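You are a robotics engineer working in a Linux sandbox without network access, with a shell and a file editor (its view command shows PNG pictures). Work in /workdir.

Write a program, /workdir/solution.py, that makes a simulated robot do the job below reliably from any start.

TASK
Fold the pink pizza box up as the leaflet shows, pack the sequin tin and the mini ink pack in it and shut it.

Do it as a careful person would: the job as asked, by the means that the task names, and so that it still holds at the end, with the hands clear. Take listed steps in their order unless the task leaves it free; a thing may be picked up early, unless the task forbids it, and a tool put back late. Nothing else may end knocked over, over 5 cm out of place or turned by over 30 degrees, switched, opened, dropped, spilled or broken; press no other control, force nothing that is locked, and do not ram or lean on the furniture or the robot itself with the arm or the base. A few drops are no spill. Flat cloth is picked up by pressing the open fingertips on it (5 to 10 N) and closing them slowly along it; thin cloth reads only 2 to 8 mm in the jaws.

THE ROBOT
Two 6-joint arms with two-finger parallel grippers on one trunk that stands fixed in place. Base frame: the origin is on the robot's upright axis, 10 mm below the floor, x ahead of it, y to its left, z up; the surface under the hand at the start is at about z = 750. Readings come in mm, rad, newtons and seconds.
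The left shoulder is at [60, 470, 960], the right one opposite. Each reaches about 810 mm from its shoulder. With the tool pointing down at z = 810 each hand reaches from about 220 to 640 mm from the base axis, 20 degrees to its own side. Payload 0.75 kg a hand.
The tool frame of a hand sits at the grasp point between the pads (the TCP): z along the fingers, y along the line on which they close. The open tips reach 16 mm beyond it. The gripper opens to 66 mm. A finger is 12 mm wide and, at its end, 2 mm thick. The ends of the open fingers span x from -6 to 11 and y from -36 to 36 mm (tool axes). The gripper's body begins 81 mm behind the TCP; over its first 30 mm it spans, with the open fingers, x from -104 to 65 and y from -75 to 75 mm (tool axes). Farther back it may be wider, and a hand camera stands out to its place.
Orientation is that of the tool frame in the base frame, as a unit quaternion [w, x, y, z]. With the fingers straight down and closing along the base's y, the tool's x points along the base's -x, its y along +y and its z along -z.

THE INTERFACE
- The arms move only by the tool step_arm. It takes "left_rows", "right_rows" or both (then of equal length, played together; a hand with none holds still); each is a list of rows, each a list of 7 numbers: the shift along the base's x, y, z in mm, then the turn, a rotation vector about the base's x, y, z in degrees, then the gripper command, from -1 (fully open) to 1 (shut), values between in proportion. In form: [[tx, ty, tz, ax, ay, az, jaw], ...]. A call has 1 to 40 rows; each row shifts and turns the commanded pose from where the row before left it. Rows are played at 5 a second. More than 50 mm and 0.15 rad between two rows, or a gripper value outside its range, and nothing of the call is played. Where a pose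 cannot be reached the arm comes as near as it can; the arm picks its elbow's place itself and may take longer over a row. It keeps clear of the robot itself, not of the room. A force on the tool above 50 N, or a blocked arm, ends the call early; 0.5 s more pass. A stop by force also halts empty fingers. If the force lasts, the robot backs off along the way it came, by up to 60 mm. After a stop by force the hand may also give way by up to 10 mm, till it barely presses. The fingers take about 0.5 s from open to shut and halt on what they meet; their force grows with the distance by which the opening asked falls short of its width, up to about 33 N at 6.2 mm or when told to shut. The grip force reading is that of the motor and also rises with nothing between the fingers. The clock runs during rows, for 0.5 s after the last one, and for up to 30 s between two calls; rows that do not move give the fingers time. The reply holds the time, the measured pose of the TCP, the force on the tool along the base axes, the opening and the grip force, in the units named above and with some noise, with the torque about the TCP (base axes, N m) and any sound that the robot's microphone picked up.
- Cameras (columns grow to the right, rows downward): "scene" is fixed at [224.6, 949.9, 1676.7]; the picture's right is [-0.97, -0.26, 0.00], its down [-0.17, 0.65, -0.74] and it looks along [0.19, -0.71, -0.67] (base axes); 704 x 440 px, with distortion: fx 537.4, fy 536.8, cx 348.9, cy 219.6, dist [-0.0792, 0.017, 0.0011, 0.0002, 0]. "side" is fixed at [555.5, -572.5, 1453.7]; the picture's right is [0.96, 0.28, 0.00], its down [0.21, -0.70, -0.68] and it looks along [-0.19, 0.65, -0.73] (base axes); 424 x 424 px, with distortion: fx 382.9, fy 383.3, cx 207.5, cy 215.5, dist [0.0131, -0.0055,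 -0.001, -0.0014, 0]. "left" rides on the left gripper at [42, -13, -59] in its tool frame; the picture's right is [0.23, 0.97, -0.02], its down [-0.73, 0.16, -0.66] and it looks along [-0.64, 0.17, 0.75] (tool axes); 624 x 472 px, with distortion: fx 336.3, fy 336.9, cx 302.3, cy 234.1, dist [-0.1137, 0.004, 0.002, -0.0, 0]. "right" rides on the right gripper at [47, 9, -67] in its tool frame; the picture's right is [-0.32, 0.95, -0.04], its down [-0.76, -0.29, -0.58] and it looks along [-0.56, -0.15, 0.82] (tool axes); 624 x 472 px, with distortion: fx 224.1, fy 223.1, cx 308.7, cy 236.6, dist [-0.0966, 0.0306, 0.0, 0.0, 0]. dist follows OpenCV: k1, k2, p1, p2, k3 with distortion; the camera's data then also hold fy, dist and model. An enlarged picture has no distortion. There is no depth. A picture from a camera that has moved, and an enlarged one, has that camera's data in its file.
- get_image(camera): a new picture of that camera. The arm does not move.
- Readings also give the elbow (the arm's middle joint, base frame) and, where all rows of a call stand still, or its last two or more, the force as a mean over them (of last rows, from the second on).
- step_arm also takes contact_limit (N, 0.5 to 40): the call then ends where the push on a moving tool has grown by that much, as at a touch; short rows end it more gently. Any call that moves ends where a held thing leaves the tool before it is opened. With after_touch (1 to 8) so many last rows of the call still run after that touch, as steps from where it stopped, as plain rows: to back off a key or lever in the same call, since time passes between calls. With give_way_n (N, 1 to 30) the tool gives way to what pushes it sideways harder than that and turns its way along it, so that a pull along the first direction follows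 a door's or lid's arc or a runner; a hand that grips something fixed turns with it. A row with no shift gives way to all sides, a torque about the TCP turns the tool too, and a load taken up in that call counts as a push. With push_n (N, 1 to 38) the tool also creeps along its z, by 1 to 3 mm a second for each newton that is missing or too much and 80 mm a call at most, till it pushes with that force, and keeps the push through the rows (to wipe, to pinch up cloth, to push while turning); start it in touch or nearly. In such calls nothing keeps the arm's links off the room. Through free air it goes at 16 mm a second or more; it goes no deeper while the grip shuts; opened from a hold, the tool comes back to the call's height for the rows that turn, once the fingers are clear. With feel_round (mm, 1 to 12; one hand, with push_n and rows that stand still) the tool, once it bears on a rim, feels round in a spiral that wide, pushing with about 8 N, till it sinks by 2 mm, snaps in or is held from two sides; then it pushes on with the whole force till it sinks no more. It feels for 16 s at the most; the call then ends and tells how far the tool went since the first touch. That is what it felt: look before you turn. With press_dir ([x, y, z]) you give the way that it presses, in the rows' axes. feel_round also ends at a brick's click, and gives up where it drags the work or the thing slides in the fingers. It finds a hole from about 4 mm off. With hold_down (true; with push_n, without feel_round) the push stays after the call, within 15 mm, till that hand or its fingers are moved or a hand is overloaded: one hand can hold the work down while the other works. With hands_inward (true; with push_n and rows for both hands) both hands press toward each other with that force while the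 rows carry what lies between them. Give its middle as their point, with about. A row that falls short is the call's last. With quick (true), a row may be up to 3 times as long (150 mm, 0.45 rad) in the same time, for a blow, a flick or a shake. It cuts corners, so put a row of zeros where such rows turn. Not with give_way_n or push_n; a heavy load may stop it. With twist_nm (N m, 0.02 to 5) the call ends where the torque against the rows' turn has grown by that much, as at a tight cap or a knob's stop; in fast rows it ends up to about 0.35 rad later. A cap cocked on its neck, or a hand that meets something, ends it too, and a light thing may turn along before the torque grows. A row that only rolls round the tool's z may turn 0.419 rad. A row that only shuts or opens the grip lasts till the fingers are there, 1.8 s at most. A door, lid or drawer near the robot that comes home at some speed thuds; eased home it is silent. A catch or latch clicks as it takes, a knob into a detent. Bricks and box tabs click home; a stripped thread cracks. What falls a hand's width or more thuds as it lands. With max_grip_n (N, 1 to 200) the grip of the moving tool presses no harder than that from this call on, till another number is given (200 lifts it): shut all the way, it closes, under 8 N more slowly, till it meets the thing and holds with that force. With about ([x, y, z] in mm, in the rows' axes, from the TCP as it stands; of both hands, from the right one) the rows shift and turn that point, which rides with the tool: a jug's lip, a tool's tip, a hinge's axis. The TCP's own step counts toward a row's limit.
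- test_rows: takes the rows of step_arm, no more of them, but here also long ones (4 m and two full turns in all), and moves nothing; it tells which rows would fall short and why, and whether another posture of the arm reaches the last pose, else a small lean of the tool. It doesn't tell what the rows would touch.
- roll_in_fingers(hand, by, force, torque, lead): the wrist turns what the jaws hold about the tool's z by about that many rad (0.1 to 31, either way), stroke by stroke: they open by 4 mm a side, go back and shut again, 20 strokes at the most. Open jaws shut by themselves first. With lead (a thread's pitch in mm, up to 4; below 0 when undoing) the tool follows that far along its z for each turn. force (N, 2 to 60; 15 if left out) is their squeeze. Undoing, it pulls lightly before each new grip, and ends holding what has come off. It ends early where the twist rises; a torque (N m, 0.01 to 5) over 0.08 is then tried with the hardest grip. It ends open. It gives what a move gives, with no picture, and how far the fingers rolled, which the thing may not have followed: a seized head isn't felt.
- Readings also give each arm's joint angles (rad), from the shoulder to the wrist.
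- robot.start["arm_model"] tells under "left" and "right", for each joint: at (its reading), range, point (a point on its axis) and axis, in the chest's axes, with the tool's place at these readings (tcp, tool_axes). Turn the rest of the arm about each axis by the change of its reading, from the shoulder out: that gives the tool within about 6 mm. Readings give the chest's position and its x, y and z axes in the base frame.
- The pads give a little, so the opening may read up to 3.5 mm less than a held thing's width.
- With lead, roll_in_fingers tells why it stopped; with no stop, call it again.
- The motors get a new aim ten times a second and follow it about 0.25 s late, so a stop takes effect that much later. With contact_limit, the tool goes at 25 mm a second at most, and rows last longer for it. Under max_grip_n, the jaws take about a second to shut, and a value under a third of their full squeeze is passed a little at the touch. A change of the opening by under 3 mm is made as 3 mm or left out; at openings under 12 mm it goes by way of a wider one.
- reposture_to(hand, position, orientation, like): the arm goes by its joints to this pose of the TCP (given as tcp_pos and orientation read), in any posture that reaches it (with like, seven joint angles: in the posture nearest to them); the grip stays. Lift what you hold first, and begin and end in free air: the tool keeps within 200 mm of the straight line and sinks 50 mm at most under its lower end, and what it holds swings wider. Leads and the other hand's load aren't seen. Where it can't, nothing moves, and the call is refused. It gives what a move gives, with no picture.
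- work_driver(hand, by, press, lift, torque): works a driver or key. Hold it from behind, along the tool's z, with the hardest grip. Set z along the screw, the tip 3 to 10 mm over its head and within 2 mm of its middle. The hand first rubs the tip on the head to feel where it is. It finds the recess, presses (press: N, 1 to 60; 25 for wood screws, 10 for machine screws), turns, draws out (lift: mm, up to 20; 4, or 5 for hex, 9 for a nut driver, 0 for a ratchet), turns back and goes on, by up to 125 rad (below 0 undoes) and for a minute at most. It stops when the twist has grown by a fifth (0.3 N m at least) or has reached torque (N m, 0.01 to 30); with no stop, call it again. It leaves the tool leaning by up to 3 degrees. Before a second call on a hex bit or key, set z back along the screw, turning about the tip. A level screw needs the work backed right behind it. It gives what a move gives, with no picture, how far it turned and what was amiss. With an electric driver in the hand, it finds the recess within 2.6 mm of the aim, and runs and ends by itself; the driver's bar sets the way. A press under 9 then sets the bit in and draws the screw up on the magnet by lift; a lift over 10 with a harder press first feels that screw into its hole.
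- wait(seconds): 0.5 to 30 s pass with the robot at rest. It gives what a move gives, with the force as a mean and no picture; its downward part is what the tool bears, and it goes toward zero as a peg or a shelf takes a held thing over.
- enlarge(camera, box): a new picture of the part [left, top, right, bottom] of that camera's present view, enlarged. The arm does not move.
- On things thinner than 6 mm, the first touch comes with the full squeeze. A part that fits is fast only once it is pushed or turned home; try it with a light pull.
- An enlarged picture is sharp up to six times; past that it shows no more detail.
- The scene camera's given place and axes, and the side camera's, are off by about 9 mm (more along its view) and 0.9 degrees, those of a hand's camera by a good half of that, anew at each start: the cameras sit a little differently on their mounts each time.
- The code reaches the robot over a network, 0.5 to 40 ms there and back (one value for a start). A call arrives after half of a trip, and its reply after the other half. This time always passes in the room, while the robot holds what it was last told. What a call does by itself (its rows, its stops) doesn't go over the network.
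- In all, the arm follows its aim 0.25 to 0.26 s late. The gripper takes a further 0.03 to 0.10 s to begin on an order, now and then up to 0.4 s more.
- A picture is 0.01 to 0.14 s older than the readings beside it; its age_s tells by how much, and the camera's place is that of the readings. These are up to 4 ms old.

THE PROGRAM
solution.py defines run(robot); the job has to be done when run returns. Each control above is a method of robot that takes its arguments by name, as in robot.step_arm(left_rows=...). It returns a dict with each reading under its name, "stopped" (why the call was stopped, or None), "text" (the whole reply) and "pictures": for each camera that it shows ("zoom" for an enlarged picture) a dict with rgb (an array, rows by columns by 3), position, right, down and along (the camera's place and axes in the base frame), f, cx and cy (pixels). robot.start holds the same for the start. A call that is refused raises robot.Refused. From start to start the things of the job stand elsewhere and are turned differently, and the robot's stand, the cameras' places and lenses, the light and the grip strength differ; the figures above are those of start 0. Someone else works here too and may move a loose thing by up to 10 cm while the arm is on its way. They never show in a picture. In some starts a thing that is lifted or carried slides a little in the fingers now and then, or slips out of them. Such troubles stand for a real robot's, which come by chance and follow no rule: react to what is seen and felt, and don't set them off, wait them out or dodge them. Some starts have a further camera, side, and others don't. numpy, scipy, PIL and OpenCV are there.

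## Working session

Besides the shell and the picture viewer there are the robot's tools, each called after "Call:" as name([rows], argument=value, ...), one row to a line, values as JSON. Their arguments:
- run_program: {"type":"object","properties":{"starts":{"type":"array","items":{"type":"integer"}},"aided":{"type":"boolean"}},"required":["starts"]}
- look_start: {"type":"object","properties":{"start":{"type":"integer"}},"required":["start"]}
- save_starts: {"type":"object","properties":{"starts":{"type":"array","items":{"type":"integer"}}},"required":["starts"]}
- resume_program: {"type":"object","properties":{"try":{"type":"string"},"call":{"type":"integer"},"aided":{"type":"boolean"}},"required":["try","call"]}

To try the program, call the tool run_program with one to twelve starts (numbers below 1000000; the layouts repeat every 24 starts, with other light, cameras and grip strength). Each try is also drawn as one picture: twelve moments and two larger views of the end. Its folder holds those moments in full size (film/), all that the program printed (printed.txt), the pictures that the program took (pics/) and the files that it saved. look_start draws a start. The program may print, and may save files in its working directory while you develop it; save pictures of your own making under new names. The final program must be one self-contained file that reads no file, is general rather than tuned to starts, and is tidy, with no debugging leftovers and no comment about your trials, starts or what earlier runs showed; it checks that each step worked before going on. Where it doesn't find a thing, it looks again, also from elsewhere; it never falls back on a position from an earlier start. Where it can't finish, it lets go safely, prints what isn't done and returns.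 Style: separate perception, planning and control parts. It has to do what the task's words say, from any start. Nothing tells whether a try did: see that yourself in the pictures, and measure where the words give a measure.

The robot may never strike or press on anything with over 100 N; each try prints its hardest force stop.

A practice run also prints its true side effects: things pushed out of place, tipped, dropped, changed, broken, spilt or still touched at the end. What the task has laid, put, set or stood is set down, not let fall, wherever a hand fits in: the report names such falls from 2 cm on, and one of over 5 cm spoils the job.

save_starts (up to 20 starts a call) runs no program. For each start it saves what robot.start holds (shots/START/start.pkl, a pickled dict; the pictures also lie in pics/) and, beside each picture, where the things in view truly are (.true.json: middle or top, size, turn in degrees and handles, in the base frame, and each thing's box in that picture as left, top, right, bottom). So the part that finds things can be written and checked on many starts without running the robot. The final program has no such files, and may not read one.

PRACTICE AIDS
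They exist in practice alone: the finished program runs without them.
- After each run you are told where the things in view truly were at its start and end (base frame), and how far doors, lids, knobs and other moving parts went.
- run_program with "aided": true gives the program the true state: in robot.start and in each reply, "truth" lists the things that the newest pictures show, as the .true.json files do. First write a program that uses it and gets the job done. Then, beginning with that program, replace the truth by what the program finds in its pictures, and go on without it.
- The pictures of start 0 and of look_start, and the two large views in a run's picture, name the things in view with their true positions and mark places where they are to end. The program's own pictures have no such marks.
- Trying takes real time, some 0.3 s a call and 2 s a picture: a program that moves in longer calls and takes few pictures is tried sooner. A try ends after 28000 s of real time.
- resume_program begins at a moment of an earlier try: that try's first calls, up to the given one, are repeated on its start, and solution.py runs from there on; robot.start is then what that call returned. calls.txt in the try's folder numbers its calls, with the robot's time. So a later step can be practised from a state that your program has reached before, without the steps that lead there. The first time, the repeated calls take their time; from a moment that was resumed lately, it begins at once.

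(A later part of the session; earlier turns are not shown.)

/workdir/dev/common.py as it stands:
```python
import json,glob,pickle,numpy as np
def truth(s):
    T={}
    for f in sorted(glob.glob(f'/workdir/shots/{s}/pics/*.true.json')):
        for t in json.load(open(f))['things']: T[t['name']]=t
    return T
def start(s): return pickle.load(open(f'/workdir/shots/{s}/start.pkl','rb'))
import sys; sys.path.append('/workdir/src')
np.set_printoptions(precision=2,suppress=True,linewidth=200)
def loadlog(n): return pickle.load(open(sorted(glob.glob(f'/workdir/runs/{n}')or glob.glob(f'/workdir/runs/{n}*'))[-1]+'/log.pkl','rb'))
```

```bash
cd /workdir; sed -n 1,420p src/d_planning.py
```

```text
from b_perception import *
from c_control import *
# ======================================================================================
# Planning: the hands' ways, from the box as it was last seen
# ======================================================================================

TOP = CARD / 2
GRIP_DEPTH, ARM_GIVE = 11, 7
LEAST_FOR_FORK = 14
PRYING_TILT = -2.4
AJAR = np.linspace(60, 75, 7)
HALF_SHUT = {'back wall': 89, 'lid': 60, 'lid flap': 94}
SLOTS = {TIN: 29, INK_PACK: -35}
SURVEY = {LEFT: [(-150, 35, -150, 330), (180, 0, 0, 220), (-90, 0, 0, 180), (-90, 20, 180, 110),
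                 (-90, 25, -90, 130), (-90, 20, 0, 110), (0, 0, 0, 170), (90, 0, 0, 130), (90, 25, 90, 170)],
          RIGHT: [(150, 35, 150, 330), (170, 15, -120, 220), (90, 20, 180, 130), (90, 30, -90, 140),
                  (90, 15, 0, 130), (60, 0, 0, 220), (-10, 15, -120, 180), (45, 22, -135, 200), (115, 27, -75, 220)]}
SURVEY_AIMS = [(380, 170), (380, 300), (380, 20)]
BOX_SEARCH = [(-95, 12, -80, 270), (-150, 30, -150, 330), (0, 0, 0, 260)]
ITEM_SEARCH = [(-40, 15, -120, 160, 150), (120, 8, -140, 170, 150), (150, 35, 150, 330, 600), (30, 0, 0, 280, 600)]
PARKED = {LEFT: shift(330, 480, 1020) @ attitude(-45), RIGHT: shift(330, -260, 990) @ attitude(90, 15, -105)}


def viewpoint(arm, seat, target, turned, height):
    """A pose of this attitude, `height` over the target, from which the hand's camera sees it."""
    camera = turned @ seat
    place = target - camera[:3, 3] + camera[:3, 2] * (height + camera[2, 3]) / camera[2, 2]
    place[:2] = np.clip(place[:2], (290, -430), (450, 600))
    outward = (place - SHOULDER[arm.hand]) * [1, 1, 0]
    place += unit(outward) * max(0, 330 - np.linalg.norm(outward))
    for _ in range(50):
        q = arm.solve(shift(*place) @ turned)
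        if q is not None and q[2] > 0.7:
            break
        place -= 10 * unit(outward)
    return shift(*place) @ turned


class Springback:
    """A crease keeps a share of its bend beyond the first few degrees. The share is learnt from the folds made."""

    ELASTIC = 10

    def __init__(self):
        self.share = 0.64

    def rest(self, peak):
        return self.share * (peak - self.ELASTIC)

    def peak(self, rest):
        return self.ELASTIC + rest / self.share

    def learn(self, peak, rest):
        if 0.45 * peak < rest < 0.9 * peak:
            self.share += 0.7 * (rest / (peak - self.ELASTIC) - self.share)


class Straddle:
    """Poses of a hand whose jaws close across a crease, one finger inside it and one outside."""

    def __init__(self, box, name, flip, along=0):
        outline = apply(PANELS[name].unhinge, PANELS[name].corners)
        self.length, self.flip, self.ground = outline[:, 0].max(), flip, box['z']
        self.hinge = box.hinge(name) @ shift(y=outline[outline[:, 0] > self.length - 1, 1].mean() + along)

    def at(self, x, z, tilt=0, beside=0, skew=0):
        """The point `beside` the hand's middle (outward) is at x, z.

        The wrist tilts inward by `tilt` and leans along the crease by `skew`.
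        """
        return (self.hinge @ shift(x, 0, z) @ turn(Y, -tilt) @ shift(x=-beside)
                @ turn(X, skew) @ attitude(-90 * self.flip))


def plan_prying(hand, angle, start_tilt, push=26, squeeze=4.8, inward=2, tilt=42, foot=2.5):
    """One fingertip holds the flap down just beyond its crease; the other pinches its edge and lifts it."""
    held = hand.length * cos(angle) - foot
    gap = held + 4

    def way(x, z, tilt, width, jaw=None, push=0, **pace):
        return Way(hand.at(x, z, tilt, -width / 2), jaw, push, -hand.flip * width / 2, **pace)

    touch, press = ([way(foot, TOP, start_tilt, gap, push=force, speed=3) for force in forces] for forces in ((0, 7, 7), (push, push)))
    pinch = [way(foot - inward, TOP, start_tilt, held, held - squeeze, push)] * 4
    lift = [way(foot - inward, TOP + 3 * sin(t), t, held, push=push - max(0, t - 15) / 6)
            for t in (*np.arange(start_tilt, 0.1, 0.3), 0.5, 1.4, 3, *np.linspace(5, tilt, 16))]
    leave = [way(foot - 2, 6, tilt, held), way(foot - 3, 8, tilt, held, gap + 6),
             way(foot - 3, 10, 0.6 * tilt, gap, spin=4), way(foot - 3, 14, 0.45 * tilt, gap, speed=4)]
    return [way(foot, 7, start_tilt, gap, gap)], touch, press + pinch, lift, leave, [way(foot, 50, 0, gap, speed=12)]


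class Fork:
    """The jaws close on the two faces of a half-raised flap, which turns it in line with the fingers."""

    def __init__(self, hand, angle, lean):
        self.hand = hand
        height = hand.at(hand.length * cos(angle), hand.length * sin(angle))[2, 3] - hand.ground
        self.depth = depth = min(24, (height - 1) / cos(lean))
        touch = depth * np.tan(np.radians(90 + lean - angle)) + CARD
        gap = min(OPEN, touch + 24)
        self.ready = [Way(self.holding(angle, lean, gap, 8) @ shift(z=-depth - 8), gap)]
        self.ways = [Way(self.holding(angle, lean, gap, 8), speed=6)]
        for width in np.arange(gap - 3.3, 12, -3.3):
            slack = max(0, width - touch)
            turned = 90 + lean - np.degrees(np.arctan2(width - slack - CARD, depth))
            self.ways += [Way(self.holding(turned, lean, width, 8 * slack / (gap - touch)), width, speed=8)]
        self.ways += [Way(self.holding(90 + lean, lean), SHUT, speed=8)] * 3

    def holding(self, angle, tilt, width=0, out=0):
        edge = self.hand.length * np.array([cos(angle), sin(angle)]) + (out, 0)
        return self.hand.at(*edge, tilt, width / 2) @ shift(z=self.depth)


def plan_wall_fold(hand, angle, lean, peak, rest):
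    fork = Fork(hand, angle, lean)
    bend = [Way(shift(z=1) @ fork.holding(a, a - 90)) for a in np.linspace(90 + lean, peak, 14)]
    back = [Way(shift(z=1) @ fork.holding(a, a - 90)) for a in np.linspace(peak, rest, 11)]
    return fork.ready, fork.ways + bend, back + plan_leaving(back[-1].T, fork.depth)


def plan_raising(box, flip, peak=65, lean=-35, end_lean=-38):
    """Takes the front flap by its end and draws the front wall up by it."""
    fork = Fork(Straddle(box, 'inner wall', flip), box['inner wall'], lean)
    held = inv(box.but({'inner wall': 90 + lean}).placed['inner wall']) @ fork.ways[-1].T

    def way(front, slope):
        bent = box.but({'front wall': front, 'inner wall': slope - front})
        return Way(bent.placed['inner wall'] @ held, speed=5)

    lift = [way(peak * t, 90 + lean + (end_lean - lean) * t * t) for t in np.linspace(0, 1, 12)]
    back = [way(peak * (1 - 0.45 * t), 90 + end_lean + (lean - end_lean) * t) for t in np.linspace(0, 1, 6)]
    return fork.ready, fork.ways + lift, back + plan_leaving(back[-1].T, fork.depth)


def on_edge(box, name, point, depth, skew=0, flip=1):
    """The hand on the two faces of a panel, `depth` past a point (flat x, y) of its edge.

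    Without skew the fingers point at the panel's crease; skew turns them in the panel's plane.
    """
    flat = shift(*point) @ pose(PANELS[name].hinge[:3, :3]) @ turn(Z, skew)
    return box.placed[name] @ flat @ turn(Y, 90) @ attitude(90 * flip) @ shift(z=depth)


def plan_taking(T, depth, gap=26, grip=SHUT):
    return [Way(T @ shift(z=-depth - 12), gap)], [Way(T, speed=10)] + [Way(T, grip)] * 4


def plan_leaving(T, depth, gap=26):
    return [Way(T, gap)] * 3 + [Way(T @ shift(z=-depth - 15), speed=12)]


def slide_between(box, goal, steps=8):
    """The motions that take the box, step by step, to its goal."""
    start, end = (apply(b.frame, 50 * Y) for b in (box, goal))
    return np.array([shift(*start + t * (end - start)) @ turn(Z, t * wrap(goal['yaw'] - box['yaw'])) @ shift(*-start)
                     for t in np.linspace(0, 1, steps)])


def plan_carry(box, goal, side, skew, flip, lift=5):
    """Takes the box by a side wall to its goal."""
    start = on_edge(box, side + ' side', (SIDES[side] * (HALF_WIDTH + WALL), 20), 26, skew, flip)
    path = slide_between(box, goal) @ start
    ready, take = plan_taking(start, 26)
    carry = [Way(shift(z=lift) @ T, speed=12, spin=4) for T in path]
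    return ready, take + carry + [Way(path[-1], speed=6)] + plan_leaving(path[-1], 26)


def plan_drag(box, goal, y, turned, push=14):
    """Slides the flat card to its goal under two fingertips."""
    ready, press = plan_pressing(box, 0, y, turned, OPEN, push)
    path = slide_between(box, goal) @ press[0].T
    path[1:, :3, 3] += ARM_GIVE * unit(difference(path[0], path[-1])[0])
    return ready, press + [Way(T, push=push, speed=8, spin=3) for T in path] + [Way(shift(z=30) @ path[-1], speed=10)]


def plans_to_move(box, goal):
    walls = [side for side in ('right', 'left') if box[side + ' side'] > 65]
    yield from (plan_carry(box, goal, side, skew, flip) for skew in (0, 20, -20) for side in walls for flip in (1, -1))
    yield from (plan_drag(box, goal, y, attitude(yaw, lean, yaw))
                for y in (50, 150) for lean in (0, 20, -20) for yaw in (-90, 90, 0, 180) if len(walls) < 2)


def plan_pressing(box, x, y, turned, gap, push):
    """Two fingertips hold the flat card down."""
    T = box.frame @ shift(x, y, TOP + 6 * abs(turned[2, 0])) @ turned
    return [Way(shift(z=9) @ T, gap)], [Way(T, speed=3)] + [Way(T, push=push)] * 2


def plan_ear(box, name, peak, rest, flip):
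    """Takes an ear by its faces from above and turns it about its crease."""
    side, end, _ = name.split()
    s, e = SIDES[side], 1 if end == 'back' else -1
    upright = box.but({side + ' side': max(box[side + ' side'], 84)})

    def holding(angle):
        return on_edge(upright.but({name: angle}), name, (s * 131.7, e * 98), 22, -90 * s * e, flip)

    fold = [Way(holding(a), spin=8) for a in np.linspace(box[name], peak, 19)]
    back = [Way(holding(a), spin=8) for a in np.linspace(peak, rest, 8)]
    return (*plan_taking(fold[0].T, 22), fold, back + plan_leaving(back[-1].T, 22))


def plan_rolling(box, skew):
    """One finger pushes the front flap up and rolls it over; then the jaws clamp the doubled wall.

    Halfway over, the finger holds the wall back, for a wall that is dragged inward swings the ears under the flap.
    A flap that is well bent already no longer takes the wall upright, so the other finger then backs the wall.
    """
    hand = Straddle(box, 'front wall', -1, -25)
    bent = np.clip(box['wall top'] + box['inner wall'] - 10, 0, 120)
    behind, most_lean, aside = (25, 42, (22, 0, 0)) if bent < 50 else (3, 58, (34, 0, 18))

    def way(x, z, lean, width, **more):
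        return Way(hand.at(x, z, -lean, -width / 2, skew * max(0, 1 - (lean / 45) ** 2)), width, **more)

    def on_flap(angle, wall=90, behind=behind, speed=4):
        lever = np.interp(angle, (20, 45, 90, 125, 156), (34, 37, 33.5, 34, 46))
        crease = box.but({'front wall': wall, 'wall top': 0.2 * angle}).hinge('inner wall')
        x, _, z = apply(inv(hand.hinge) @ crease @ turn(Y, -0.8 * angle), (lever, 0, -TOP))
        lean = min(np.interp(angle, (50, 90, 140), (42, 22, 0)) + 90 - wall, most_lean)
        return way(x, z, lean, min(OPEN, (behind - x * sin(wall) + z * cos(wall)) / sin(lean + wall)),
                   push=3 * max(0, sin(angle + wall - 90)), speed=speed)

    sweep = [on_flap(bent, wall, speed=6) for wall in np.linspace(box['front wall'], 89, 7)]
    ready = Way(shift(*hand.hinge[:3, :3] @ aside) @ sweep[0].T, sweep[0].jaw)
    roll = [on_flap(max(a, bent), np.interp(a, (50, 76, 116, 140), (90, 85, 85, 90))) for a in range(20, 158, 8)]
    narrow = [on_flap(156, 90, gap) for gap in range(behind - 6, 4, -6)]
    clamp = [way(-12, 13, 0, 18), *[Way(way(-5.6, 13, 0, 6.4).T, 4.5)] * 4]
    leave = [Way(clamp[0].T, 24)] * 3 + [Way(shift(z=60) @ clamp[0].T, speed=12)]
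    return [ready], sweep, roll + narrow, clamp, leave


def plan_latching(box, aside=0):
    """The edge of the shut fingertips lies across the doubled front wall and presses on it, harder and harder."""
    def over(y, z):
        return box.frame @ shift(62, y - 62.5, z) @ attitude(-70, 38, 37)

    press = [Way(over(aside, 57), push=force, speed=3) for force in (0, 10, 20, 25, 30, 35, 35, 39, 39, 43, 43, 47)]
    return [Way(over(80, 80), SHUT)], [Way(over(0, 70), speed=15)], press, [Way(over(0, 70)), Way(over(80, 85))]


def plan_steadying(box, side, y, skew, flip, angle=90.5, push=6, depth=26):
    """Holds a side wall upright, and the box down by it."""
    name = side + ' side'
    start, end = (on_edge(b, name, (SIDES[side] * (HALF_WIDTH + WALL), y), depth, skew * SIDES[side], flip)
                  for b in (box, box.but({name: angle})))
    ready, take = plan_taking(start, depth)
    return ready, take + [Way(end, speed=3), Way(end, push=push)], plan_leaving(end, depth)


def tipped(box, angle):
    """The motion that tips the tray over its back edge."""
    edge = box.frame @ shift(y=HALF_LENGTH)
    return edge @ turn(X, -angle) @ inv(edge)


def plan_tipping(box, yaw, peak=91):
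    """Takes the tray by its front wall and tips it up against the back wall, which lies on the table.

    The grip is light, for a hard one squeezes the tabs out of their slots.
    """
    start = box.frame @ shift(0, 2.4 - HALF_LENGTH, WALL - 26) @ attitude(yaw)
    tip = [Way(tipped(box, a) @ start, push=3) for a in np.linspace(0, peak, 19)]
    return (*plan_taking(start, 26, grip=3.6), tip, [Way(way.T) for way in tip[::-1]] + plan_leaving(start, 26))


def plan_pinning(box, push=16):
    """Both fingers, lying low, hold the tray down by the top of its front wall."""
    T = box.frame @ shift(0, 17 - HALF_LENGTH, WALL + 6) @ attitude(90, 55, -90)
    return [Way(shift(z=12) @ T, 50)], [Way(T, speed=3)] + [Way(T, push=push)] * 2, [Way(shift(z=6) @ T), Way(T @ shift(z=-75))]


def plan_wing(box, side, peak, rest, flip, skew=70, depth=18):
    """Takes a wing by its front corner, the fingers nearly along its crease, and turns it."""
    name, s = side + ' lid wing', SIDES[side]

    def holding(angle):
        return on_edge(box.but({name: angle}), name, (s * 116, 219), depth, s * skew, flip)

    fold = [Way(holding(a), spin=8) for a in np.linspace(box[name] + 15, peak, 21)]
    back = [Way(holding(a)) for a in np.linspace(peak, rest + 10, 24)]
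    start = pose(fold[0].T[:3, :3], holding(box[name])[:3, 3])
    return (*plan_taking(start, depth, 30), fold, back + plan_leaving(back[-1].T, depth, 34))


def plan_flap(box, peak, rest, flip, low=15, depth=24):
    """Takes the lid's flap by its end, tips the box back by it, and bends it against the table."""
    slope = box['back wall'] + box['lid']

    def holding(angle, share):
        T = on_edge(box.but({'lid flap': angle}), 'lid flap', (0, 282.7), depth, 0, flip)
        return tipped(box, share * (slope - low)) @ T

    first = box['lid flap']
    fold = [Way(holding(first + t * (peak - first), t)) for t in np.linspace(0, 1, 16)]
    back = [Way(holding(rest + t * (peak - rest), t)) for t in np.linspace(1, 0, 10)]
    return (*plan_taking(fold[0].T, depth), fold, back + plan_leaving(back[-1].T, depth))


def tray_walls(box):
    return [Block(box.frame @ turn(Z, yaw) @ shift(inner + 12, 0, WALL), (24, 170))
            for yaw, inner in ((0, 81), (90, 62), (180, 81), (270, 60))]


def lies_in(thing, box):
    x, y, z = apply(inv(box.frame), thing.top)
    return abs(x) < HALF_WIDTH - 18 and abs(y) < HALF_LENGTH - 20 and z < thing.size[2] + 8


def plan_setting_down(box, size, x, yaw, lean):
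    end = box.frame @ shift(x, 4, TOP + size[2] - GRIP_DEPTH) @ attitude(yaw, lean, yaw)
    high = shift(z=WALL + 10) @ end
    return ([Way(high, size[1])], [Way(shift(z=10) @ end, speed=10), Way(end, push=1, speed=3)],
            [Way(end, min(OPEN, size[1] + 8))] * 4 + [Way(high, speed=10)])


def plan_fetching(thing, box, high, spin):
    """Takes a thing, turns it by `spin` on a low way to the tray, and lifts it over the front wall."""
    start = pose((turn(Z, -spin) @ high)[:3, :3], thing.top - GRIP_DEPTH * Z)
    outside = high[:3, 3] - 135 * box.frame[:3, 1]
    path = np.linspace(start[:3, 3], outside, 12)
    beside_tray = min(wall.beside(path).min() for wall in tray_walls(box)) < 28
    path[:, 2] = outside[2] if beside_tray else start[2, 3] + 25
    carry = [Way(pose((turn(Z, a) @ start)[:3, :3], point), speed=15) for a, point in zip(np.linspace(0, spin, 12), path)]
    return ([Way(shift(z=35) @ start, min(OPEN, thing.size[1] + 15))], [Way(start, speed=6)], carry,
            [Way(pose(high[:3, :3], outside), speed=12), Way(high, speed=15)])


def plan_closing(box, flip):
    """One finger pushes the lid up and over; the other comes to stand behind the back wall.

    A lid that is bent already is pushed close to its crease till the back wall is upright.
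    """
    hand = Straddle(box, 'back wall', flip)
    bent = box['lid'] > 25
    near = 12 if bent else 52

    def way(wall, lid, lever=52, lean=None, off=TOP):
        x, _, z = apply(inv(hand.hinge) @ box.but({'back wall': wall, 'lid': lid}).placed['lid'],
                        (0, HALF_LENGTH + WALL + lever, -off))
        if lean is None:
            lean = np.degrees(np.arccos(max(cos(60), (2 - x) / 65)))
        width = np.clip((2 - x) / cos(lean), 22, OPEN) if bent else np.interp(wall, (60, 90), (30, OPEN))
        return Way(hand.at(x, z, -lean, -width / 2), width, speed=5)

    wall, lid = box['back wall'], box['lid']
    ready = way(wall, lid, near, 66, 12)
    up = [way(a, lid, near, lean) for a, lean in np.linspace((wall, 66), (90, 60), 8)]
    over = [way(90, a, lever) for a, lever in np.linspace((lid, near), (AJAR[0], 52), 13)]
    home = [way(90, a) for a in np.linspace(AJAR[-1], 90, 5)] + [Way(way(90, 94).T, push=6)] * 2
    return ([Way(ready.T @ shift(z=-75), ready.jaw)], [ready] + up + over, [way(90, a) for a in AJAR], home,
            [way(90, 86), Way(way(90, 86).T @ shift(z=-50))])


def plan_tucking(box, bend=111):
    """The fingertips push the lid's flap in and follow it down to the front wall.

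    They bend it no more than they must, for it is the flap's spring that keeps the lid shut.
    """
    def way(lid, flap, lever, off=0):
        crease = box.but({'back wall': 90, 'lid': lid}).hinge('lid flap')
        point = apply(crease @ turn(Y, -flap), (min(lever, crease[2, 3] - box['z'] - WALL - 10), 0, -TOP - 2 - off))
        return Way(pose((box.frame @ attitude(90, 55, -90))[:3, :3], point), 50, speed=5)

    ready = way(AJAR[0], box['lid flap'], 22, 24)
    push = [way(AJAR[0], a, lever) for a, lever in np.linspace((box['lid flap'], 22), (HALF_SHUT['lid flap'], 30), 7)]
    push_on = [way(AJAR[0], a, 32) for a in np.linspace(HALF_SHUT['lid flap'], bend, 4)]
    down = [way(a, bend, 32) for a in AJAR]
    return [Way(ready.T @ shift(z=-50), 50), ready], push, push_on, down, [Way(down[-1].T @ shift(z=-30))]


# ---- The steps of each stage: a hand, and the plans that it may choose from, the most liked first. ----

def straddles(box, name):
    return sorted((Straddle(box, name, flip) for flip in (1, -1)), key=lambda hand: -hand.at(0, 0)[1, 0])


def board_step(board):
    """The fingertips keep the board from sliding. They are aimed a little above it; their push brings them down."""
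    spots = [(x, y, 1) for x in np.linspace(-1, 1, 5) for y in np.linspace(-1, 1, 5)] * np.r_[board.size / 2 - 25, 7]
    poses = (shift(*apply(board.frame, spot)) @ attitude(yaw, 12, -130)
             for spot in sorted(spots, key=np.linalg.norm) for yaw in (90, 0))
    return RIGHT, [([Way(shift(z=9) @ T, 30)], [Way(T, push=force, speed=3) for force in (0, 5, 10, 15, 18, 18)]) for T in poses]


def prying_step(box, name, tilt=PRYING_TILT):
    return LEFT, [plan_prying(hand, box[name], tilt) for hand in straddles(box, name)]


def wall_step(box, name, angle, peak, rest):
    leans = {max(angle - 90, min(angle - slope, -10)) for slope in (48, 44)}
    return LEFT, [plan_wall_fold(hand, angle, lean, peak, rest) for lean in sorted(leans) for hand in straddles(box, name)]


def wall_peak(angle, card):
    return min(card.peak(88), 137) if angle > 36 else 100


def side_wall_steps(box, name, card):
    """What is left to do: prying the wall off the table, bending it upright, and bending it past that."""
    angle, steps = box[name], []
    if angle < LEAST_FOR_FORK:
        steps.append(prying_step(box, name))
        angle = card.rest(44)
    for _ in range(1 + (angle <= 36)):
        peak = wall_peak(angle, card)
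        steps.append(wall_step(box, name, angle, peak, card.rest(peak)))
        angle = max(card.rest(peak), 45)
    return steps


def holding_step(box):
    return RIGHT, [plan_pressing(box, 25, -160, attitude(*turned), 4, 13) for turned in ((-30, 44, -90), (-15, 40, -95))]


def ear_step(box, name, peak, rest):
    return LEFT, [plan_ear(box, name, peak, rest, flip) for flip in (1, -1)]


def raising_steps(box):
```

```bash
cd /workdir; cat dev/e2.py dev/hooks.py dev/lib.py dev/x.sh dev/tips.py dev/pics.py; sed -n '/^PANELS/,/^class Block/p' src/a_geometry.py | head -130
```

```text
RESUME = [('059_start13', 601), ('059_start14', 715)]
plan_tucking.__defaults__ = (97,)
_move = Rig.move
def dev_move(rig, hand, *ways, **o):
    if hand == RIGHT and len(ways) == 4:
        for w in ways: _move(rig, hand, w, **o); TAP.enlarge(camera='side', box=[110, 60, 310, 260]) if 'side' in TAP.start['pictures'] else 0
    else: _move(rig, hand, *ways, **o)
Rig.move = dev_move

# ---------------- dev hooks (never part of the final program)
import pickle, glob, time, sys, traceback, builtins
np.set_printoptions(precision=1, suppress=True, linewidth=220)
RESUME = None; STOP = 99; FIX = False; LOUD = False
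def print(*a):
    with open('dev.txt', 'a') as f: builtins.print(*a, file=f)
    if LOUD: builtins.print(*a)
def f0(a): return ' '.join('%.0f' % x for x in np.ravel(a))
def f1(a): return ' '.join('%.1f' % x for x in np.ravel(a))
def ab(n): return ''.join(w[0] for w in n.split()).upper()
class Tap:
    def __init__(s, robot):
        s._r = robot; s.start = robot.start; s.Refused = robot.Refused; s.log = [('start', {}, robot.start)]; s.n0 = 0; s.T = {}; s.upd(robot.start); s.notes = []
    def upd(s, r):
        for t in r.get('truth', []): s.T[t['name'].replace('pink pizza box ', '')] = t
    @property
    def n(s): return s.n0 + len(s.log) - 1
    def __getattr__(s, n):
        def f(**k):
            r = getattr(s._r, n)(**k); s.log.append((n, k, r)); s.upd(r)
            for key in r:
                if not key.startswith(('left_', 'right_', 'chest', 'time', 'text', 'stopped', 'truth', 'pictures', 'taken', 'stops')) and 'allow a turn' not in key and n != 'enlarge': print(s.n, key, r[key])
            return r
        return f
TAP = None
def true_box(z):
    b = TAP.T['pink pizza box']
    return Box({'x': b['centre'][0], 'y': b['centre'][1], 'z': z, 'yaw': b['yaw'], **{n: TAP.T[n]['now'] for n in HINGES if n in TAP.T}})
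LAST = {}
def truth_line():
    if 'pink pizza box' not in TAP.T: return ''
    b = TAP.T['pink pizza box']; new = {n: TAP.T[n]['now'] for n in HINGES if n in TAP.T and abs(TAP.T[n]['now'] - LAST.get(n, 0)) > 2.5}; LAST.update(new)
    return 'B ' + f0([*b['centre'][:2], b['yaw']]) + (' t%d' % b['tilt'] if b['tilt'] else '') + ' ' + ' '.join(f"{ab(n)}{a:.0f}" for n, a in new.items())
def show(rig, h, tag='', B=np.eye(4)):
    M, C = rig.where(h), rig.target(h)
    print(TAP.n, tag, 'e', f0(B[:3, :3].T @ (M[:3, 3] - C[:3, 3])), 'F%.0f' % np.linalg.norm(rig.reply[h + '_force']), 'w%.1f/%.0f' % (rig.width(h), rig.squeeze(h)), truth_line())
class _P(pickle.Pickler):
    def persistent_id(s, o):
        for n in ('TAP', 'TIN', 'INK_PACK'):
            if o is globals()[n]: return n
        if isinstance(o, type) and globals().get(o.__name__) is o and o.__module__ == __name__: return o.__name__
class _U(pickle.Unpickler):
    def persistent_load(s, p): return globals()[p]
def save(state, tag=''):
    for v in state[0].eyes.wide.values(): v.logs = v.pink = v.light = v.robot = v.rgb = None
    with open(f'state{TAP.n}.pkl', 'wb') as f: _P(f).dump((state, TAP.T))
    print('[%d %s]' % (TAP.n, tag))
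def load():
    global RESUME
    if isinstance(RESUME, list): RESUME = min(RESUME, key=lambda r: abs(TAP.start['time'] - float([l for l in open(f'/workdir/runs/{r[0]}/calls.txt') if l.startswith(f'{r[1]} ')][0].split()[1])))
    state, T = _U(open(glob.glob(f'/workdir/runs/{RESUME[0]}/state{RESUME[1]}.pkl')[0], 'rb')).load()
    TAP.n0 = RESUME[1]; TAP.T = {**T, **TAP.T}
    return state
def run(robot):
    global TAP
    TAP = Tap(robot)
    try: main(TAP)
    except Exception: print(traceback.format_exc()); builtins.print(traceback.format_exc()[-200:])
    finally: pickle.dump(TAP.log, open('log.pkl', 'wb')); _P(open('notes.pkl', 'wb')).dump(TAP.notes)
def truth_mapped(job):
    t = true_box(job.box['z']); T = job.fix @ t.frame
    return t.but({'x': T[0, 3], 'y': T[1, 3], 'yaw': bearing(T[:3, 0])})
_look, _find, _room = Job.look, Job.find_items, Workspace.plan_room
def dev_look(job):
    before, expected, n0, t0 = job.box, dict(job.expected), len(TAP.log), time.process_time()
    try: _look(job)
    except Trouble as e: print('LOOKFAIL', e)
    if 'pink pizza box' not in TAP.T: return
    t = truth_mapped(job); d = {k: wrap(job.box[k] - t[k]) for k in ('x', 'y', 'yaw', *HINGES)}
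    TAP.notes.append(('look', n0, len(TAP.log), before.values, expected, set(job.loose), t.values, job.eyes.calibration.errors, job.eyes.pink_levels))
    if t['wall top'] > 75: d['wall top'] = d['inner wall'] = 0
    if t['lid'] > 85: d.update(dict.fromkeys(hanging_on(['lid'])[1:], 0))
    bad = max(abs(d['x']), abs(d['y'])) > 5 or max(abs(d[n]) for n in HINGES) > 12
    print(TAP.n, ' look q%.2f %.0fs' % (job.fit, time.process_time() - t0), truth_line(), '| err', ' '.join('%s%+.0f' % (ab(k) if k in HINGES else k, v) for k, v in d.items() if abs(v) > (4 if k in HINGES else 2)), 'BAD' * bool(bad))
    if bad and FIX: job.box = t
def dev_find(job, items, near):
    _find(job, items, near)
    if not hasattr(job, 'fix') and 'pink pizza box' in TAP.T: job.fix = shift(*(job.box.frame[:3, 3] - TAP.T['pink pizza box']['centre']))
    for it in items:
        b, t = job.space.things[it], TAP.T.get(it.name)
        if t: print(TAP.n, ' item', ab(it.name), np.round(it.last, 2).tolist(), 'err', f1(b.top - job.fix[:3, 3] - [*t['centre'][:2], t['foot_top_z'][1]]), 'w%.1f' % (b.size[1] - t['size'][1]), 'in box', f0(apply(inv(job.box.frame), b.top)))
def dev_room(space, box, steps, enough):
    m = _room(space, box, steps, enough)
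    if m: print('  move to', f0([m[0][k] for k in ('x', 'y', 'yaw')]))
    else:
        ms = [space.box_margins(box, np.eye(4)[None])[0]] + [space.choose(*st)[1] for st in steps]
        if min(ms) < 5: print('  margins', f0(ms))
    return m
Job.look, Job.find_items, Workspace.plan_room = dev_look, dev_find, dev_room
def snap(job, cam='scene', r=90, at=(0, 0, 30)):
    job.eyes.close_up(cam, apply(job.box.frame, [at]), r)
STAGES = ['survey', 'fold_side_walls', 'fold_ears', 'raise_front_wall', 'roll_inner_wall', 'fold_back_wall', 'fold_lid', 'pack TIN', 'pack INK_PACK', 'shut']
def after(job, i): pass
def main(robot):
    job, first = load() if RESUME else (Job(robot), 0)
    for i in range(first, min(len(STAGES), STOP + 1)):
        name, *args = STAGES[i].split()
        try: getattr(job, name)(*[globals()[a] for a in args])
        except Trouble as e:
            print('FAILED', name, e); builtins.print('FAILED', name, e); return
        after(job, i); save((job, i + 1), STAGES[i] + ' done')
    builtins.print('DONE')
#!/bin/sh
# usage: x.sh < experiment   (builds a dev solution.py)
cd /workdir; (cat src/?_*.py | grep -v '^from [a-z]_[a-z]* import'; cat dev/hooks.py dev/lib.py; cat) > solution.py
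"""tips.py hand names RUN:a-b ...: calibrated tip position in the true box frame"""
from common import *
from d_planning import *
import re
hand,names=sys.argv[1:3]
ab=lambda n:''.join(w[0] for w in n.replace('pink pizza box ','').split()).upper()
for arg in sys.argv[3:]:
    run,*rgs=arg.split(':'); d=glob.glob(f'/workdir/runs/{run}')[0]; print('==',run)
    L=pickle.load(open(d+'/log.pkl','rb')); N=[n for n in pickle.load(open(d+'/notes.pkl','rb')) if n[0]=='look']
    m=re.search(r"^RESUME ?= ?.*start%s', ?(\d+)\)"%d.split('start')[-1],open(d+'/solution.py').read(),re.M); n0=int(m.group(1)) if m else 0
    TT=[];T={}
    for n,k,r in L:
        T={**T,**{ab(t['name']):t for t in r.get('truth',[])}}; TT.append(T)
    note=N[0]; cal=Calibration(note[7]); b=TT[note[2]-1]['PPB']; fix=np.array([note[6]['x']-b['centre'][0],note[6]['y']-b['centre'][1]]); z=note[6]['z']
    for rg in rgs:
        a,b=(list(map(int,rg.split('-')))*2)[:2]
        for i in range(a,b+1):
            n,k,r=L[i-n0]; T=TT[i-n0]
            if hand+'_force' not in r or (n=='step_arm' and hand+'_rows' not in k): continue
            B=shift(*(T['PPB']['centre'][:2]+fix),z)@turn(Z,T['PPB']['yaw'])
            H=inv(B)@cal.hand(hand,read_joints(r,hand)); w=r[hand+'_grip_width']
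            f=lambda v,p=0:' '.join('%.*f'%(p,x) for x in v)
            print(i,'tips',f(apply(H,-w/2*Y),1),'|',f(apply(H,w/2*Y),1) if w>1 else '','F',f(B[:3,:3].T@r[hand+'_force']),'g%.0f'%r[hand+'_grip_force'],' '.join('%s%.0f'%(x,T[x]['now']) for x in names.split(',')),'t%d'%T['PPB']['tilt'], r.get('heard',''))
    del L
"""pics.py cols width RUN:a-b ... : pictures of these calls -> dev/a.png"""
import sys,pickle,glob,cv2,numpy as np
c,w=int(sys.argv[1]),int(sys.argv[2]);h=w*3//4;ims=[]
for arg in sys.argv[3:]:
    run,*rgs=arg.split(':'); d=glob.glob(f'/workdir/runs/{run}')[0]
    log=pickle.load(open(d+'/log.pkl','rb'))
    import re; m=re.search(r"^RESUME ?= ?\(.*, ?(\d+)\)",open(d+'/solution.py').read(),re.M); n0=int(m.group(1)) if m else 0
    for rg in rgs:
        a,b=(list(map(int,rg.split('-')))*2)[:2]
        for i in range(a,b+1):
            n,k,r=log[i-n0]
            if n not in('enlarge','get_image'): continue
            im=list(r['pictures'].values())[0]['rgb'][:,:,::-1]
            s=min(w/im.shape[1],h/im.shape[0]); im=cv2.resize(im,None,fx=s,fy=s,interpolation=cv2.INTER_AREA)[:h,:w]
            o=np.zeros((h,w,3),np.uint8);o[:im.shape[0],:im.shape[1]]=im; cv2.putText(o,f"{run} {i} {k['camera']}",(3,14),0,.5,(0,255,255));ims.append(o)
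    del log
while len(ims)%c: ims.append(ims[0]*0)
cv2.imwrite('/workdir/dev/a.png',np.vstack([np.hstack(ims[i:i+c]) for i in range(0,len(ims),c)]))
PANELS = make_panels()
HINGES = [name for name in PANELS if name != 'base']
CORNER_COUNTS = np.cumsum([len(panel.corners) for panel in PANELS.values()])


def hanging_on(names):
    """These panels and all that move with them."""
    found = []
    for name in HINGES:
        if name in names or PANELS[name].parent in found:
            found.append(name)
    return found


class Box:
    """Where the box is and how far each crease is folded."""

    def __init__(self, values):
        self.values = {'roll': 0., 'pitch': 0., **dict.fromkeys(HINGES, 0.), **values}
        v = self.values
        self.frame = (shift(v['x'], v['y'], v['z']) @ turn(Z, v['yaw'])
                      @ turn(X, v['pitch']) @ turn(Y, v['roll']))
        self.placed = {'base': self.frame}
        for name in HINGES:
            self.placed[name] = self.hinge(name) @ turn(Y, -v[name]) @ PANELS[name].unhinge

    def __getitem__(self, name):
        return self.values[name]

    def but(self, changes):
        return Box({**self.values, **dict(changes)})

    def hinge(self, name):
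        """The frame of a crease: x along the unfolded flap, z to the side that it folds to."""
        return self.placed[PANELS[name].parent] @ PANELS[name].hinge

    def corners(self, name):
        return apply(self.placed[name], PANELS[name].corners)

    def all_corners(self):
        return np.concatenate([self.corners(name) for name in PANELS])

    @property
    def top(self):
        return self.all_corners()[:, 2].max()
```

```bash
cd /workdir; sed -n 420,580p src/d_planning.py; sed -n '/^def make_panels/,/^PANELS/p' src/a_geometry.py; sed -n '/^def attitude/,/^$/p' src/a_geometry.py
```

```text
def raising_steps(box):
    return [(LEFT, [plan_pressing(box, 0, 15, attitude(yaw, 38, 90), 4, 14) for yaw in (90, 45, 0)]),
            (RIGHT, [plan_raising(box, flip) for flip in (1, -1)])]


def rolling_steps(box):
    return [(LEFT, [plan_steadying(box, 'right', 28, 30, flip) for flip in (1, -1)]),
            (RIGHT, [plan_rolling(box, skew) for skew in (24, 30)]), (LEFT, [plan_latching(box)])]


def tipping_step(box):
    return LEFT, [plan_tipping(box, yaw) for yaw in (0, 180)]


def pinning_step(box):
    return RIGHT, [plan_pinning(box)]


def wing_step(box, side, peak, rest):
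    return LEFT, [plan_wing(box, side, peak, rest, flip * SIDES[side]) for flip in (1, -1)]


def flap_step(box, peak, rest):
    return LEFT, [plan_flap(box, peak, rest, flip) for flip in (-1, 1)]


def setting_step(box, size, x):
    return RIGHT, [plan_setting_down(box, size, x, yaw + flip, lean * cos(flip))
                   for lean in (0, 10, 16, 22, 28, 33) for yaw in (-90, -100, -110) for flip in (0, 180)]


def closing_steps(box):
    return [pinning_step(box), (LEFT, [plan_closing(box, flip) for flip in (1, -1)]), (RIGHT, [plan_tucking(box)])]


def displaced(plan, motion, wider=0):
    return [[Way(motion @ way.T, way.jaw and min(OPEN, way.jaw + wider), way.push, way.at, way.speed, way.spin) for way in part]
            for part in plan]


def remoteness(places, x, y, yaw):
    return np.linalg.norm(np.c_[places[:, :2] - (x, y), 3 * wrap(places[:, 2] - yaw)], axis=1)


class Workspace:
    """Judges plans by their margin in mm: to the joints' limits, the robot's platform and what is on the table."""

    ENOUGH, AMPLE = 5, 18

    def __init__(self, arms, table):
        self.arms, self.table = arms, table
        self.things, self.packed = {}, []

    def move_packed(self, motion):
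        for item in self.packed:
            thing = self.things[item]
            self.things[item] = Block(motion @ thing.frame, thing.size, thing.rounding)

    def free(self, points, blocks=None):
        if blocks is None:
            blocks = [block for item, block in self.things.items() if item not in self.packed]
        return np.minimum.reduce([self.table.distance(points), *(block.distance(points) for block in blocks)])

    def under_board(self, box):
        return self.table.board.distance(place_points(box, EDGE_PANEL, EDGE_POINT)).min() < -2

    def hand_margins(self, hand, plan, motions=np.eye(4)[None], blocks=None):
        ways = [way for part in plan for way in part]
        jaws = np.array(list(accumulate((way.jaw for way in ways), lambda a, b: a if b is None else b)))
        T = motions[:, None] @ np.array([shift(z=60) @ ways[0].T] + [way.T for way in ways])
        q = self.arms[hand].joints_at(T)
        stretch = np.linalg.norm(T[..., :3, 3] - HAND_LENGTH * T[..., :3, 2] - SHOULDER[hand], axis=-1).max(1)
        leeway = np.concatenate([q - JOINT_LOW, JOINT_HIGH - q, q[..., 4:5] - LEAST_WRIST_BEND], -1)
        joints = np.minimum(120 * leeway.min((1, 2)), FULL_STRETCH - stretch)
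        joints[(joints < 1) | (np.abs(np.diff(q, axis=1)).max((1, 2)) > 2)] = -99
        some = np.linspace(0, len(ways) - 1, min(len(ways), 24)).astype(int)
        T, outline = T[:, some + 1], np.array([hand_outline(jaw) for jaw in jaws[some]])
        points = outline @ T[..., :3, :3].swapaxes(2, 3) + T[..., None, :3, 3]
        platform = np.minimum(np.maximum(points[..., 0] - PLATFORM_FRONT, points[..., 2] - PLATFORM_TOP),
                              np.linalg.norm((points - SHOULDER[hand])[..., :2], axis=-1) - ARM_FOOT_RADIUS)
        on_table = np.where(points[..., 2] < self.table.z + 3, self.table.inward(points) + 5, np.inf)
        return np.minimum(joints, np.minimum.reduce([self.free(points, blocks), platform, on_table]).min((1, 2)))

    def box_margins(self, box, motions):
        """The card is to be clear of other things, with its base and lid well on the table.

        Once the tray is made, the lid has to be free to rise past the robot's platform.
        """
        def moved(points):
            return points @ motions[:, :3, :3].swapaxes(1, 2) + motions[:, None, :3, 3]

        points = moved(place_points(box, EDGE_PANEL[::5], EDGE_POINT[::5]))
        borne = self.table.inward(moved(apply(box.frame, [(0, 0, 0), (0, 180, 0)]))) - (45, 15)
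        overhead = points[..., 0] - PLATFORM_FRONT + (8 if box['front wall'] > 80 else np.inf)
        return np.minimum(np.minimum(self.free(points), overhead).min(1), borne.min(1))

    def choose(self, hand, plans, blocks=None):
        """The first plan with enough margin, else the one with most; and that margin."""
        best = None, -np.inf
        for plan in plans:
            margin = self.hand_margins(hand, plan, blocks=blocks)[0]
            best = max(best, (plan, margin), key=lambda choice: choice[1])
            if margin > self.ENOUGH:
                break
        return best

    def margins(self, box, steps, motions, floor=-25):
        margins = np.minimum(self.box_margins(box, motions), self.AMPLE)
        for hand, plans in steps:
            left = margins > floor
            margins[left] = np.minimum(margins[left], np.max([self.hand_margins(hand, plan, motions[left]) for plan in plans], 0))
        return margins

    def rate_places(self, box, steps):
        """Places (x, y, yaw) for the box with their margins for these steps, and their merits given the way there.

        Flat card turns under the fingertips only a little, and only on a long way.
        """
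        flat = max(box['left side'], box['right side']) < 65
        yaws = wrap(box['yaw'] + np.array([0, -10, 10])) if flat else range(-36, 37, 8)
        places = np.array([(x, y, yaw) for x in range(290, 500, 12) for y in range(20, 400, 20) for yaw in yaws])
        way, turning = remoteness(places, box['x'], box['y'], box['yaw'] * flat), np.abs(wrap(places[:, 2] - box['yaw']))
        cost = 0.06 * way + 1.5 * turning if flat else 0.01 * way
        places, cost = (values[way > 10 * turning * flat] for values in (places, cost))
        motions = np.array([shift(x, y, box['z']) @ turn(Z, yaw) for x, y, yaw in places]) @ inv(box.frame)
        margins = np.concatenate([self.margins(box, steps, some) for some in np.array_split(motions, 8)])
        return places, margins, margins - cost

    def plan_room(self, box, steps, enough):
        """A better place for the box to do these steps at and a plan to move it there, or None if it may stay."""
        now = self.margins(box, steps, np.eye(4)[None])[0]
        if now > enough:
            return None
        places, margins, merits = self.rate_places(box, steps)
        order = np.argsort(remoteness(places, *places[merits.argmax()]) - 8 * np.maximum(merits, -30))
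        worth = (margins > now + 4) & (remoteness(places, box['x'], box['y'], box['yaw']) > 7)
        for place in places[order[worth[order]][:200]]:
            goal = box.but(zip(('x', 'y', 'yaw'), place))
            on_way = self.box_margins(box, slide_between(box, goal))
            if on_way.min() > min(0, on_way[0], on_way[-1]) - 10:
                plan, margin = self.choose(LEFT, plans_to_move(box, goal))
                if margin > 0:
                    return goal, plan
        return None

    def plan_packing(self, item, box):
        """The plans to fetch an item and to set it down that have most margin together."""
        thing, others = self.things[item], [block for other, block in self.things.items() if other is not item]
        best = -10, None, None
        for setting in setting_step(box, thing.size, SLOTS[item])[1]:
            high = setting[0][0].T
            limit = min(self.hand_margins(RIGHT, setting, blocks=others + tray_walls(box))[0], self.ENOUGH)
            spins = np.arange(-360, 361, 15 if thing.rounding else 180) + wrap(bearing(high[:3, 1]) - 90 - thing.yaw, 180)
            if limit > best[0]:
                plans = (plan_fetching(thing, box, high, spin) for spin in sorted(spins, key=abs))
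                fetching, margin = self.choose(RIGHT, plans, others)
                best = max(best, (min(margin, limit), fetching, setting), key=lambda choice: choice[0])
        self.last = best[0]
        if best[1] is None:
            raise Trouble(f'the {item.name} is out of reach')
        return best[1:]
def make_panels():
    def strip(parent, y0, half0, y1, half1, creases):
        return Panel(parent, (0, y0), 90 * np.sign(y0),
                     [(-half0, y0), (half0, y0), (half1, y1), (-half1, y1)], creases)

    panels = {'base': strip(None, -64.6, 81, 64.6, 81, (0, 1, 2, 3)),
              'front wall': strip('base', -64.6, 82.3, -116.6, 82.3, (0, 2)),
              'wall top': strip('front wall', -116.6, 78.7, -121.4, 78.7, (0, 2)),
              'inner wall': strip('wall top', -121.4, 78.7, -171.3, 75.9, (0,)),
              'back wall': strip('base', 64.6, 81.3, 116.7, 81.3, (0, 2)),
              'lid': strip('back wall', 116.7, 77.2, 238.6, 77.2, (0, 1, 2, 3)),
              'lid flap': strip('lid', 238.6, 73.7, 282.7, 61.7, (0,))}
    for side, s in SIDES.items():
        def piece(parent, pivot, outward, corners, creases):
            return Panel(parent, (s * pivot[0], pivot[1]), outward,
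                         [(s * x, y) for x, y in corners], creases)
        wall = side + ' side'
        panels[wall] = piece('base', (81, 0), 90 - 90 * s,
                             [(81, -62.3), (81, 62.3), (133, 62.3), (133, -62.3)], (0, 1, 3))
        panels[side + ' front ear'] = piece(wall, (81, -62.3), -90, [
            (83.5, -62.3), (131.7, -62.3), (131.7, -101), (122, -121.6), (83.5, -121.6)], (0,))
        panels[side + ' back ear'] = piece(wall, (81, 62.3), 90, [
            (83.5, 62.3), (131.7, 62.3), (131.7, 99.5), (122, 119), (83.5, 119)], (0,))
        panels[side + ' lid wing'] = piece('lid', (77.2, 116.7), 90 - 90 * s, [
            (77.2, 233.8), (77.2, 121.6), (86, 123.2), (95.8, 129.2), (105.3, 139.8), (114.3, 153.8),
            (122.9, 170.8), (122.9, 216.3)], (0,))
    return panels


PANELS = make_panels()
def attitude(yaw, lean=0, toward=0):
    """Fingers down, the camera looking along `yaw`, the wrist leaning to the bearing `toward`."""
    return turn([-sin(toward), cos(toward), 0], lean) @ turn(Z, yaw) @ turn(Y, 180)
```

```bash
cd /workdir/dev; cat ../runs/060_start13/dev.txt; python3 tips.py right BW,L,LF 060_start13:602-660; python3 tips.py left BW,L,LF 060_start13:602-660
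```

```text
616 over e 4 1 1 F6 w65.8/0 B 338 111 0 FW90 WT97 IW84 BW90 L55 LF54 LS90 LFE90 LBE90 LLW91 RS91 RFE90 RBE90 RLW91
624 pushed e 1 -2 0 F11 w50.0/0 B 332 115 1 L65 LF75
627 sight -3.8 3.4 -0.2 90 64 97 true -5.0 1.5 -0.5
639 down e -1 -0 -1 F6 w66.0/0 B 327 117 1 BW87 L79 LF95
639  right e 0 -0 -1 F5 w50.0/0 B 327 117 1 
644 home e 1 -3 -1 F10 w66.0/0 B 328 111 1 L95 LF85
653  look q0.78 6s B 328 112 1  | err RBE-4 
[653 shut done]
== 060_start13
602 tips 26.0 -46.0 170.1 | -24.0 -46.8 170.1 F 3 3 4 g0 BW36 L-1 LF54 t0 
603 tips 26.4 -45.8 170.5 | -23.6 -46.4 170.6 F 3 2 4 g0 BW36 L-1 LF54 t0 
606 tips 25.0 -42.5 71.0 | -25.0 -43.0 71.0 F -6 -7 5 g0 BW36 L-1 LF54 t0 
607 tips 24.6 -46.1 57.0 | -25.2 -46.8 57.0 F 8 9 20 g0 BW36 L-1 LF54 t0 
617 tips 29.3 -68.8 129.2 | -20.7 -70.0 129.1 F -6 -9 3 g0 BW90 L55 LF46 t0 
618 tips 30.7 -59.8 108.1 | -19.3 -60.1 108.2 F -6 -9 4 g0 BW90 L56 LF68 t0 
619 tips 32.8 -64.3 104.5 | -17.2 -64.5 104.6 F -6 -9 4 g0 BW90 L60 LF60 t0 
620 tips 31.9 -64.2 101.5 | -18.1 -64.8 101.1 F 3 1 4 g0 BW90 L61 LF61 t0 
621 tips 31.5 -64.1 96.5 | -18.5 -65.9 96.6 F -8 -8 4 g0 BW90 L62 LF63 t0 
622 tips 31.7 -62.9 93.2 | -18.3 -63.6 93.2 F -7 -10 4 g0 BW90 L63 LF68 t0 
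623 tips 32.5 -61.7 91.4 | -17.5 -61.9 91.1 F -6 -8 4 g0 BW90 L64 LF72 t0 
624 tips 32.1 -60.7 87.3 | -17.8 -60.9 87.5 F -6 -9 4 g0 BW90 L65 LF75 t0 
625 tips 31.2 -59.6 87.3 | -18.8 -59.9 87.5 F -7 -9 4 g0 BW90 L65 LF75 t0 
628 tips 31.7 -59.8 84.6 | -18.2 -61.0 84.8 F 1 0 3 g0 BW90 L67 LF75 t0 
629 tips 32.0 -57.7 83.0 | -18.0 -58.0 83.3 F -7 -11 3 g0 BW88 L68 LF78 t0 
630 tips 32.2 -54.6 83.9 | -17.8 -54.8 83.7 F -6 -11 4 g0 BW86 L70 LF84 t1 
631 tips 34.0 -51.0 81.7 | -16.0 -51.2 81.4 F -7 -10 4 g0 BW85 L67 LF96 t0 
632 tips 31.8 -50.4 80.6 | -18.2 -50.7 80.6 F -6 -9 3 g0 BW85 L66 LF97 t0 
633 tips 32.9 -50.5 78.9 | -17.1 -50.9 78.8 F 3 2 4 g0 BW85 L67 LF97 t0 
634 tips 31.7 -52.7 72.1 | -18.3 -52.7 72.1 F 2 1 4 g0 BW86 L69 LF97 t0 
635 tips 31.1 -52.4 69.4 | -18.9 -52.8 69.3 F -7 -9 4 g0 BW86 L71 LF97 t0 
636 tips 32.6 -54.1 62.0 | -17.4 -54.4 61.8 F -4 -4 5 g0 BW86 L73 LF98 t0 
637 tips 29.7 -54.0 61.9 | -20.2 -54.4 61.6 F 8 8 -7 g0 BW86 L76 LF95 t0 
638 tips 32.0 -54.1 63.7 | -18.0 -54.9 63.5 F -8 -7 3 g0 BW87 L78 LF95 t0 
639 tips 32.5 -56.2 60.7 | -17.5 -56.8 60.6 F 2 3 4 g0 BW87 L79 LF95 t0 
640 tips 33.4 -75.2 76.8 | -16.6 -75.8 76.5 F 6 9 -7 g0 BW87 L78 LF95 t0 
644 tips 31.0 -73.0 77.8 | -19.0 -73.7 77.5 F 6 10 -7 g0 BW88 L95 LF85 t0 
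646 tips 33.3 -76.1 170.5 | -16.7 -76.2 170.4 F -1 -1 -6 g0 BW88 L95 LF85 t0 
647 tips 33.1 -376.0 244.0 | -32.7 -374.3 239.5 F 8 5 1 g0 BW88 L95 LF85 t0 
== 060_start13
608 tips -5.5 224.3 184.3 | -5.6 236.5 156.9 F 1 1 4 g0 BW36 L-1 LF54 t0 
609 tips -5.6 224.2 183.6 | -5.8 236.3 156.2 F 0 -0 5 g0 BW36 L-1 LF54 t0 
612 tips -0.2 223.1 81.6 | 0.1 235.4 54.2 F -6 -1 6 g0 BW36 L-1 LF54 t0 
613 tips 1.7 66.3 103.7 | 1.1 99.2 46.5 F -6 2 5 g0 BW88 L4 LF54 t0 
614 tips 3.5 27.5 86.3 | 2.9 69.2 35.1 F -1 2 -6 g0 BW90 L47 LF54 t0 
615 tips 3.0 24.6 82.8 | 2.3 69.3 34.2 F -1 2 -6 g0 BW90 L52 LF54 t0 
616 tips 3.4 22.8 80.2 | 2.8 69.5 33.8 F -2 5 -3 g0 BW90 L55 LF54 t0 
618 tips 3.7 20.9 79.9 | 4.6 68.3 33.9 F 2 -0 -4 g0 BW90 L56 LF68 t0 
619 tips 4.3 18.7 77.0 | 4.2 66.3 31.2 F 4 -4 -2 g0 BW90 L60 LF60 t0 
620 tips 6.5 17.4 78.1 | 6.4 64.5 31.9 F -7 3 4 g0 BW90 L61 LF61 t0 
621 tips 6.1 17.0 77.3 | 5.4 64.4 31.3 F 0 0 -8 g0 BW90 L62 LF63 t0 
622 tips 5.7 16.7 78.1 | 6.0 64.1 32.2 F 0 2 -7 g0 BW90 L63 LF68 t0 
623 tips 5.3 17.2 78.2 | 5.8 64.5 32.2 F 3 -1 -7 g1 BW90 L64 LF72 t0 
624 tips 6.6 16.9 78.6 | 6.2 64.1 32.5 F 7 -3 -7 g0 BW90 L65 LF75 t0 
628 tips 6.8 17.7 78.3 | 5.7 64.9 32.1 F 6 -4 -7 g0 BW90 L67 LF75 t0 
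629 tips 6.0 18.0 77.7 | 6.0 65.5 31.9 F 8 -2 -7 g0 BW88 L68 LF78 t0 
630 tips 6.3 19.4 79.6 | 6.5 66.5 33.3 F 4 -2 -5 g0 BW86 L70 LF84 t1 
631 tips 7.5 19.3 78.2 | 7.1 66.7 32.3 F 1 2 -3 g0 BW85 L67 LF96 t0 
632 tips 7.6 19.5 79.0 | 7.2 66.7 32.9 F -1 1 -1 g0 BW85 L66 LF97 t0 
633 tips 5.9 18.7 77.2 | 5.5 67.0 32.3 F 0 3 -8 g0 BW85 L67 LF97 t0 
634 tips 6.2 17.9 76.0 | 6.2 67.1 32.0 F -0 2 -6 g0 BW86 L69 LF97 t0 
635 tips 7.8 16.8 74.2 | 7.2 67.1 31.6 F 1 3 -5 g0 BW86 L71 LF97 t0 
636 tips 6.8 15.5 71.7 | 6.6 66.6 29.9 F -7 7 6 g1 BW86 L73 LF98 t0 
637 tips 5.8 14.9 68.5 | 5.7 66.9 27.9 F -6 6 6 g0 BW86 L76 LF95 t0 
638 tips 6.8 13.7 66.5 | 6.7 66.4 26.8 F -4 5 4 g1 BW87 L78 LF95 t0 
639 tips 6.7 13.1 65.8 | 6.2 65.8 26.1 F 5 -2 3 g0 BW87 L79 LF95 t0 
643 tips 6.3 15.1 48.8 | 6.1 69.5 11.5 F 4 -3 9 g0 BW88 L95 LF85 t0 
644 tips 7.3 15.0 48.8 | 7.1 69.5 11.5 F 3 -2 9 g0 BW88 L95 LF85 t0 
645 tips 8.7 42.1 94.3 | 8.4 96.8 57.3 F 7 -6 -6 g0 BW88 L95 LF85 t0 
648 tips 8.8 43.3 187.2 | 8.3 97.6 149.8 F -0 -1 -7 g0 BW88 L95 LF85 t0 
649 tips 12.4 221.5 343.7 | 78.0 215.3 340.0 F -8 6 -7 g0 BW88 L95 LF85 t0 
650 tips 12.6 221.6 344.0 | 78.1 215.0 340.3 F -7 5 -6 g0 BW88 L95 LF85 t0 Traceback (most recent call last):
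  File "/workdir/dev/tips.py", line 18, in <module>
    n,k,r=L[i-n0]; T=TT[i-n0]
          ~^^^^^^
IndexError: list index out of range
Traceback (most recent call last):
  File "/workdir/dev/tips.py", line 18, in <module>
    n,k,r=L[i-n0]; T=TT[i-n0]
          ~^^^^^^
IndexError: list index out of range
```

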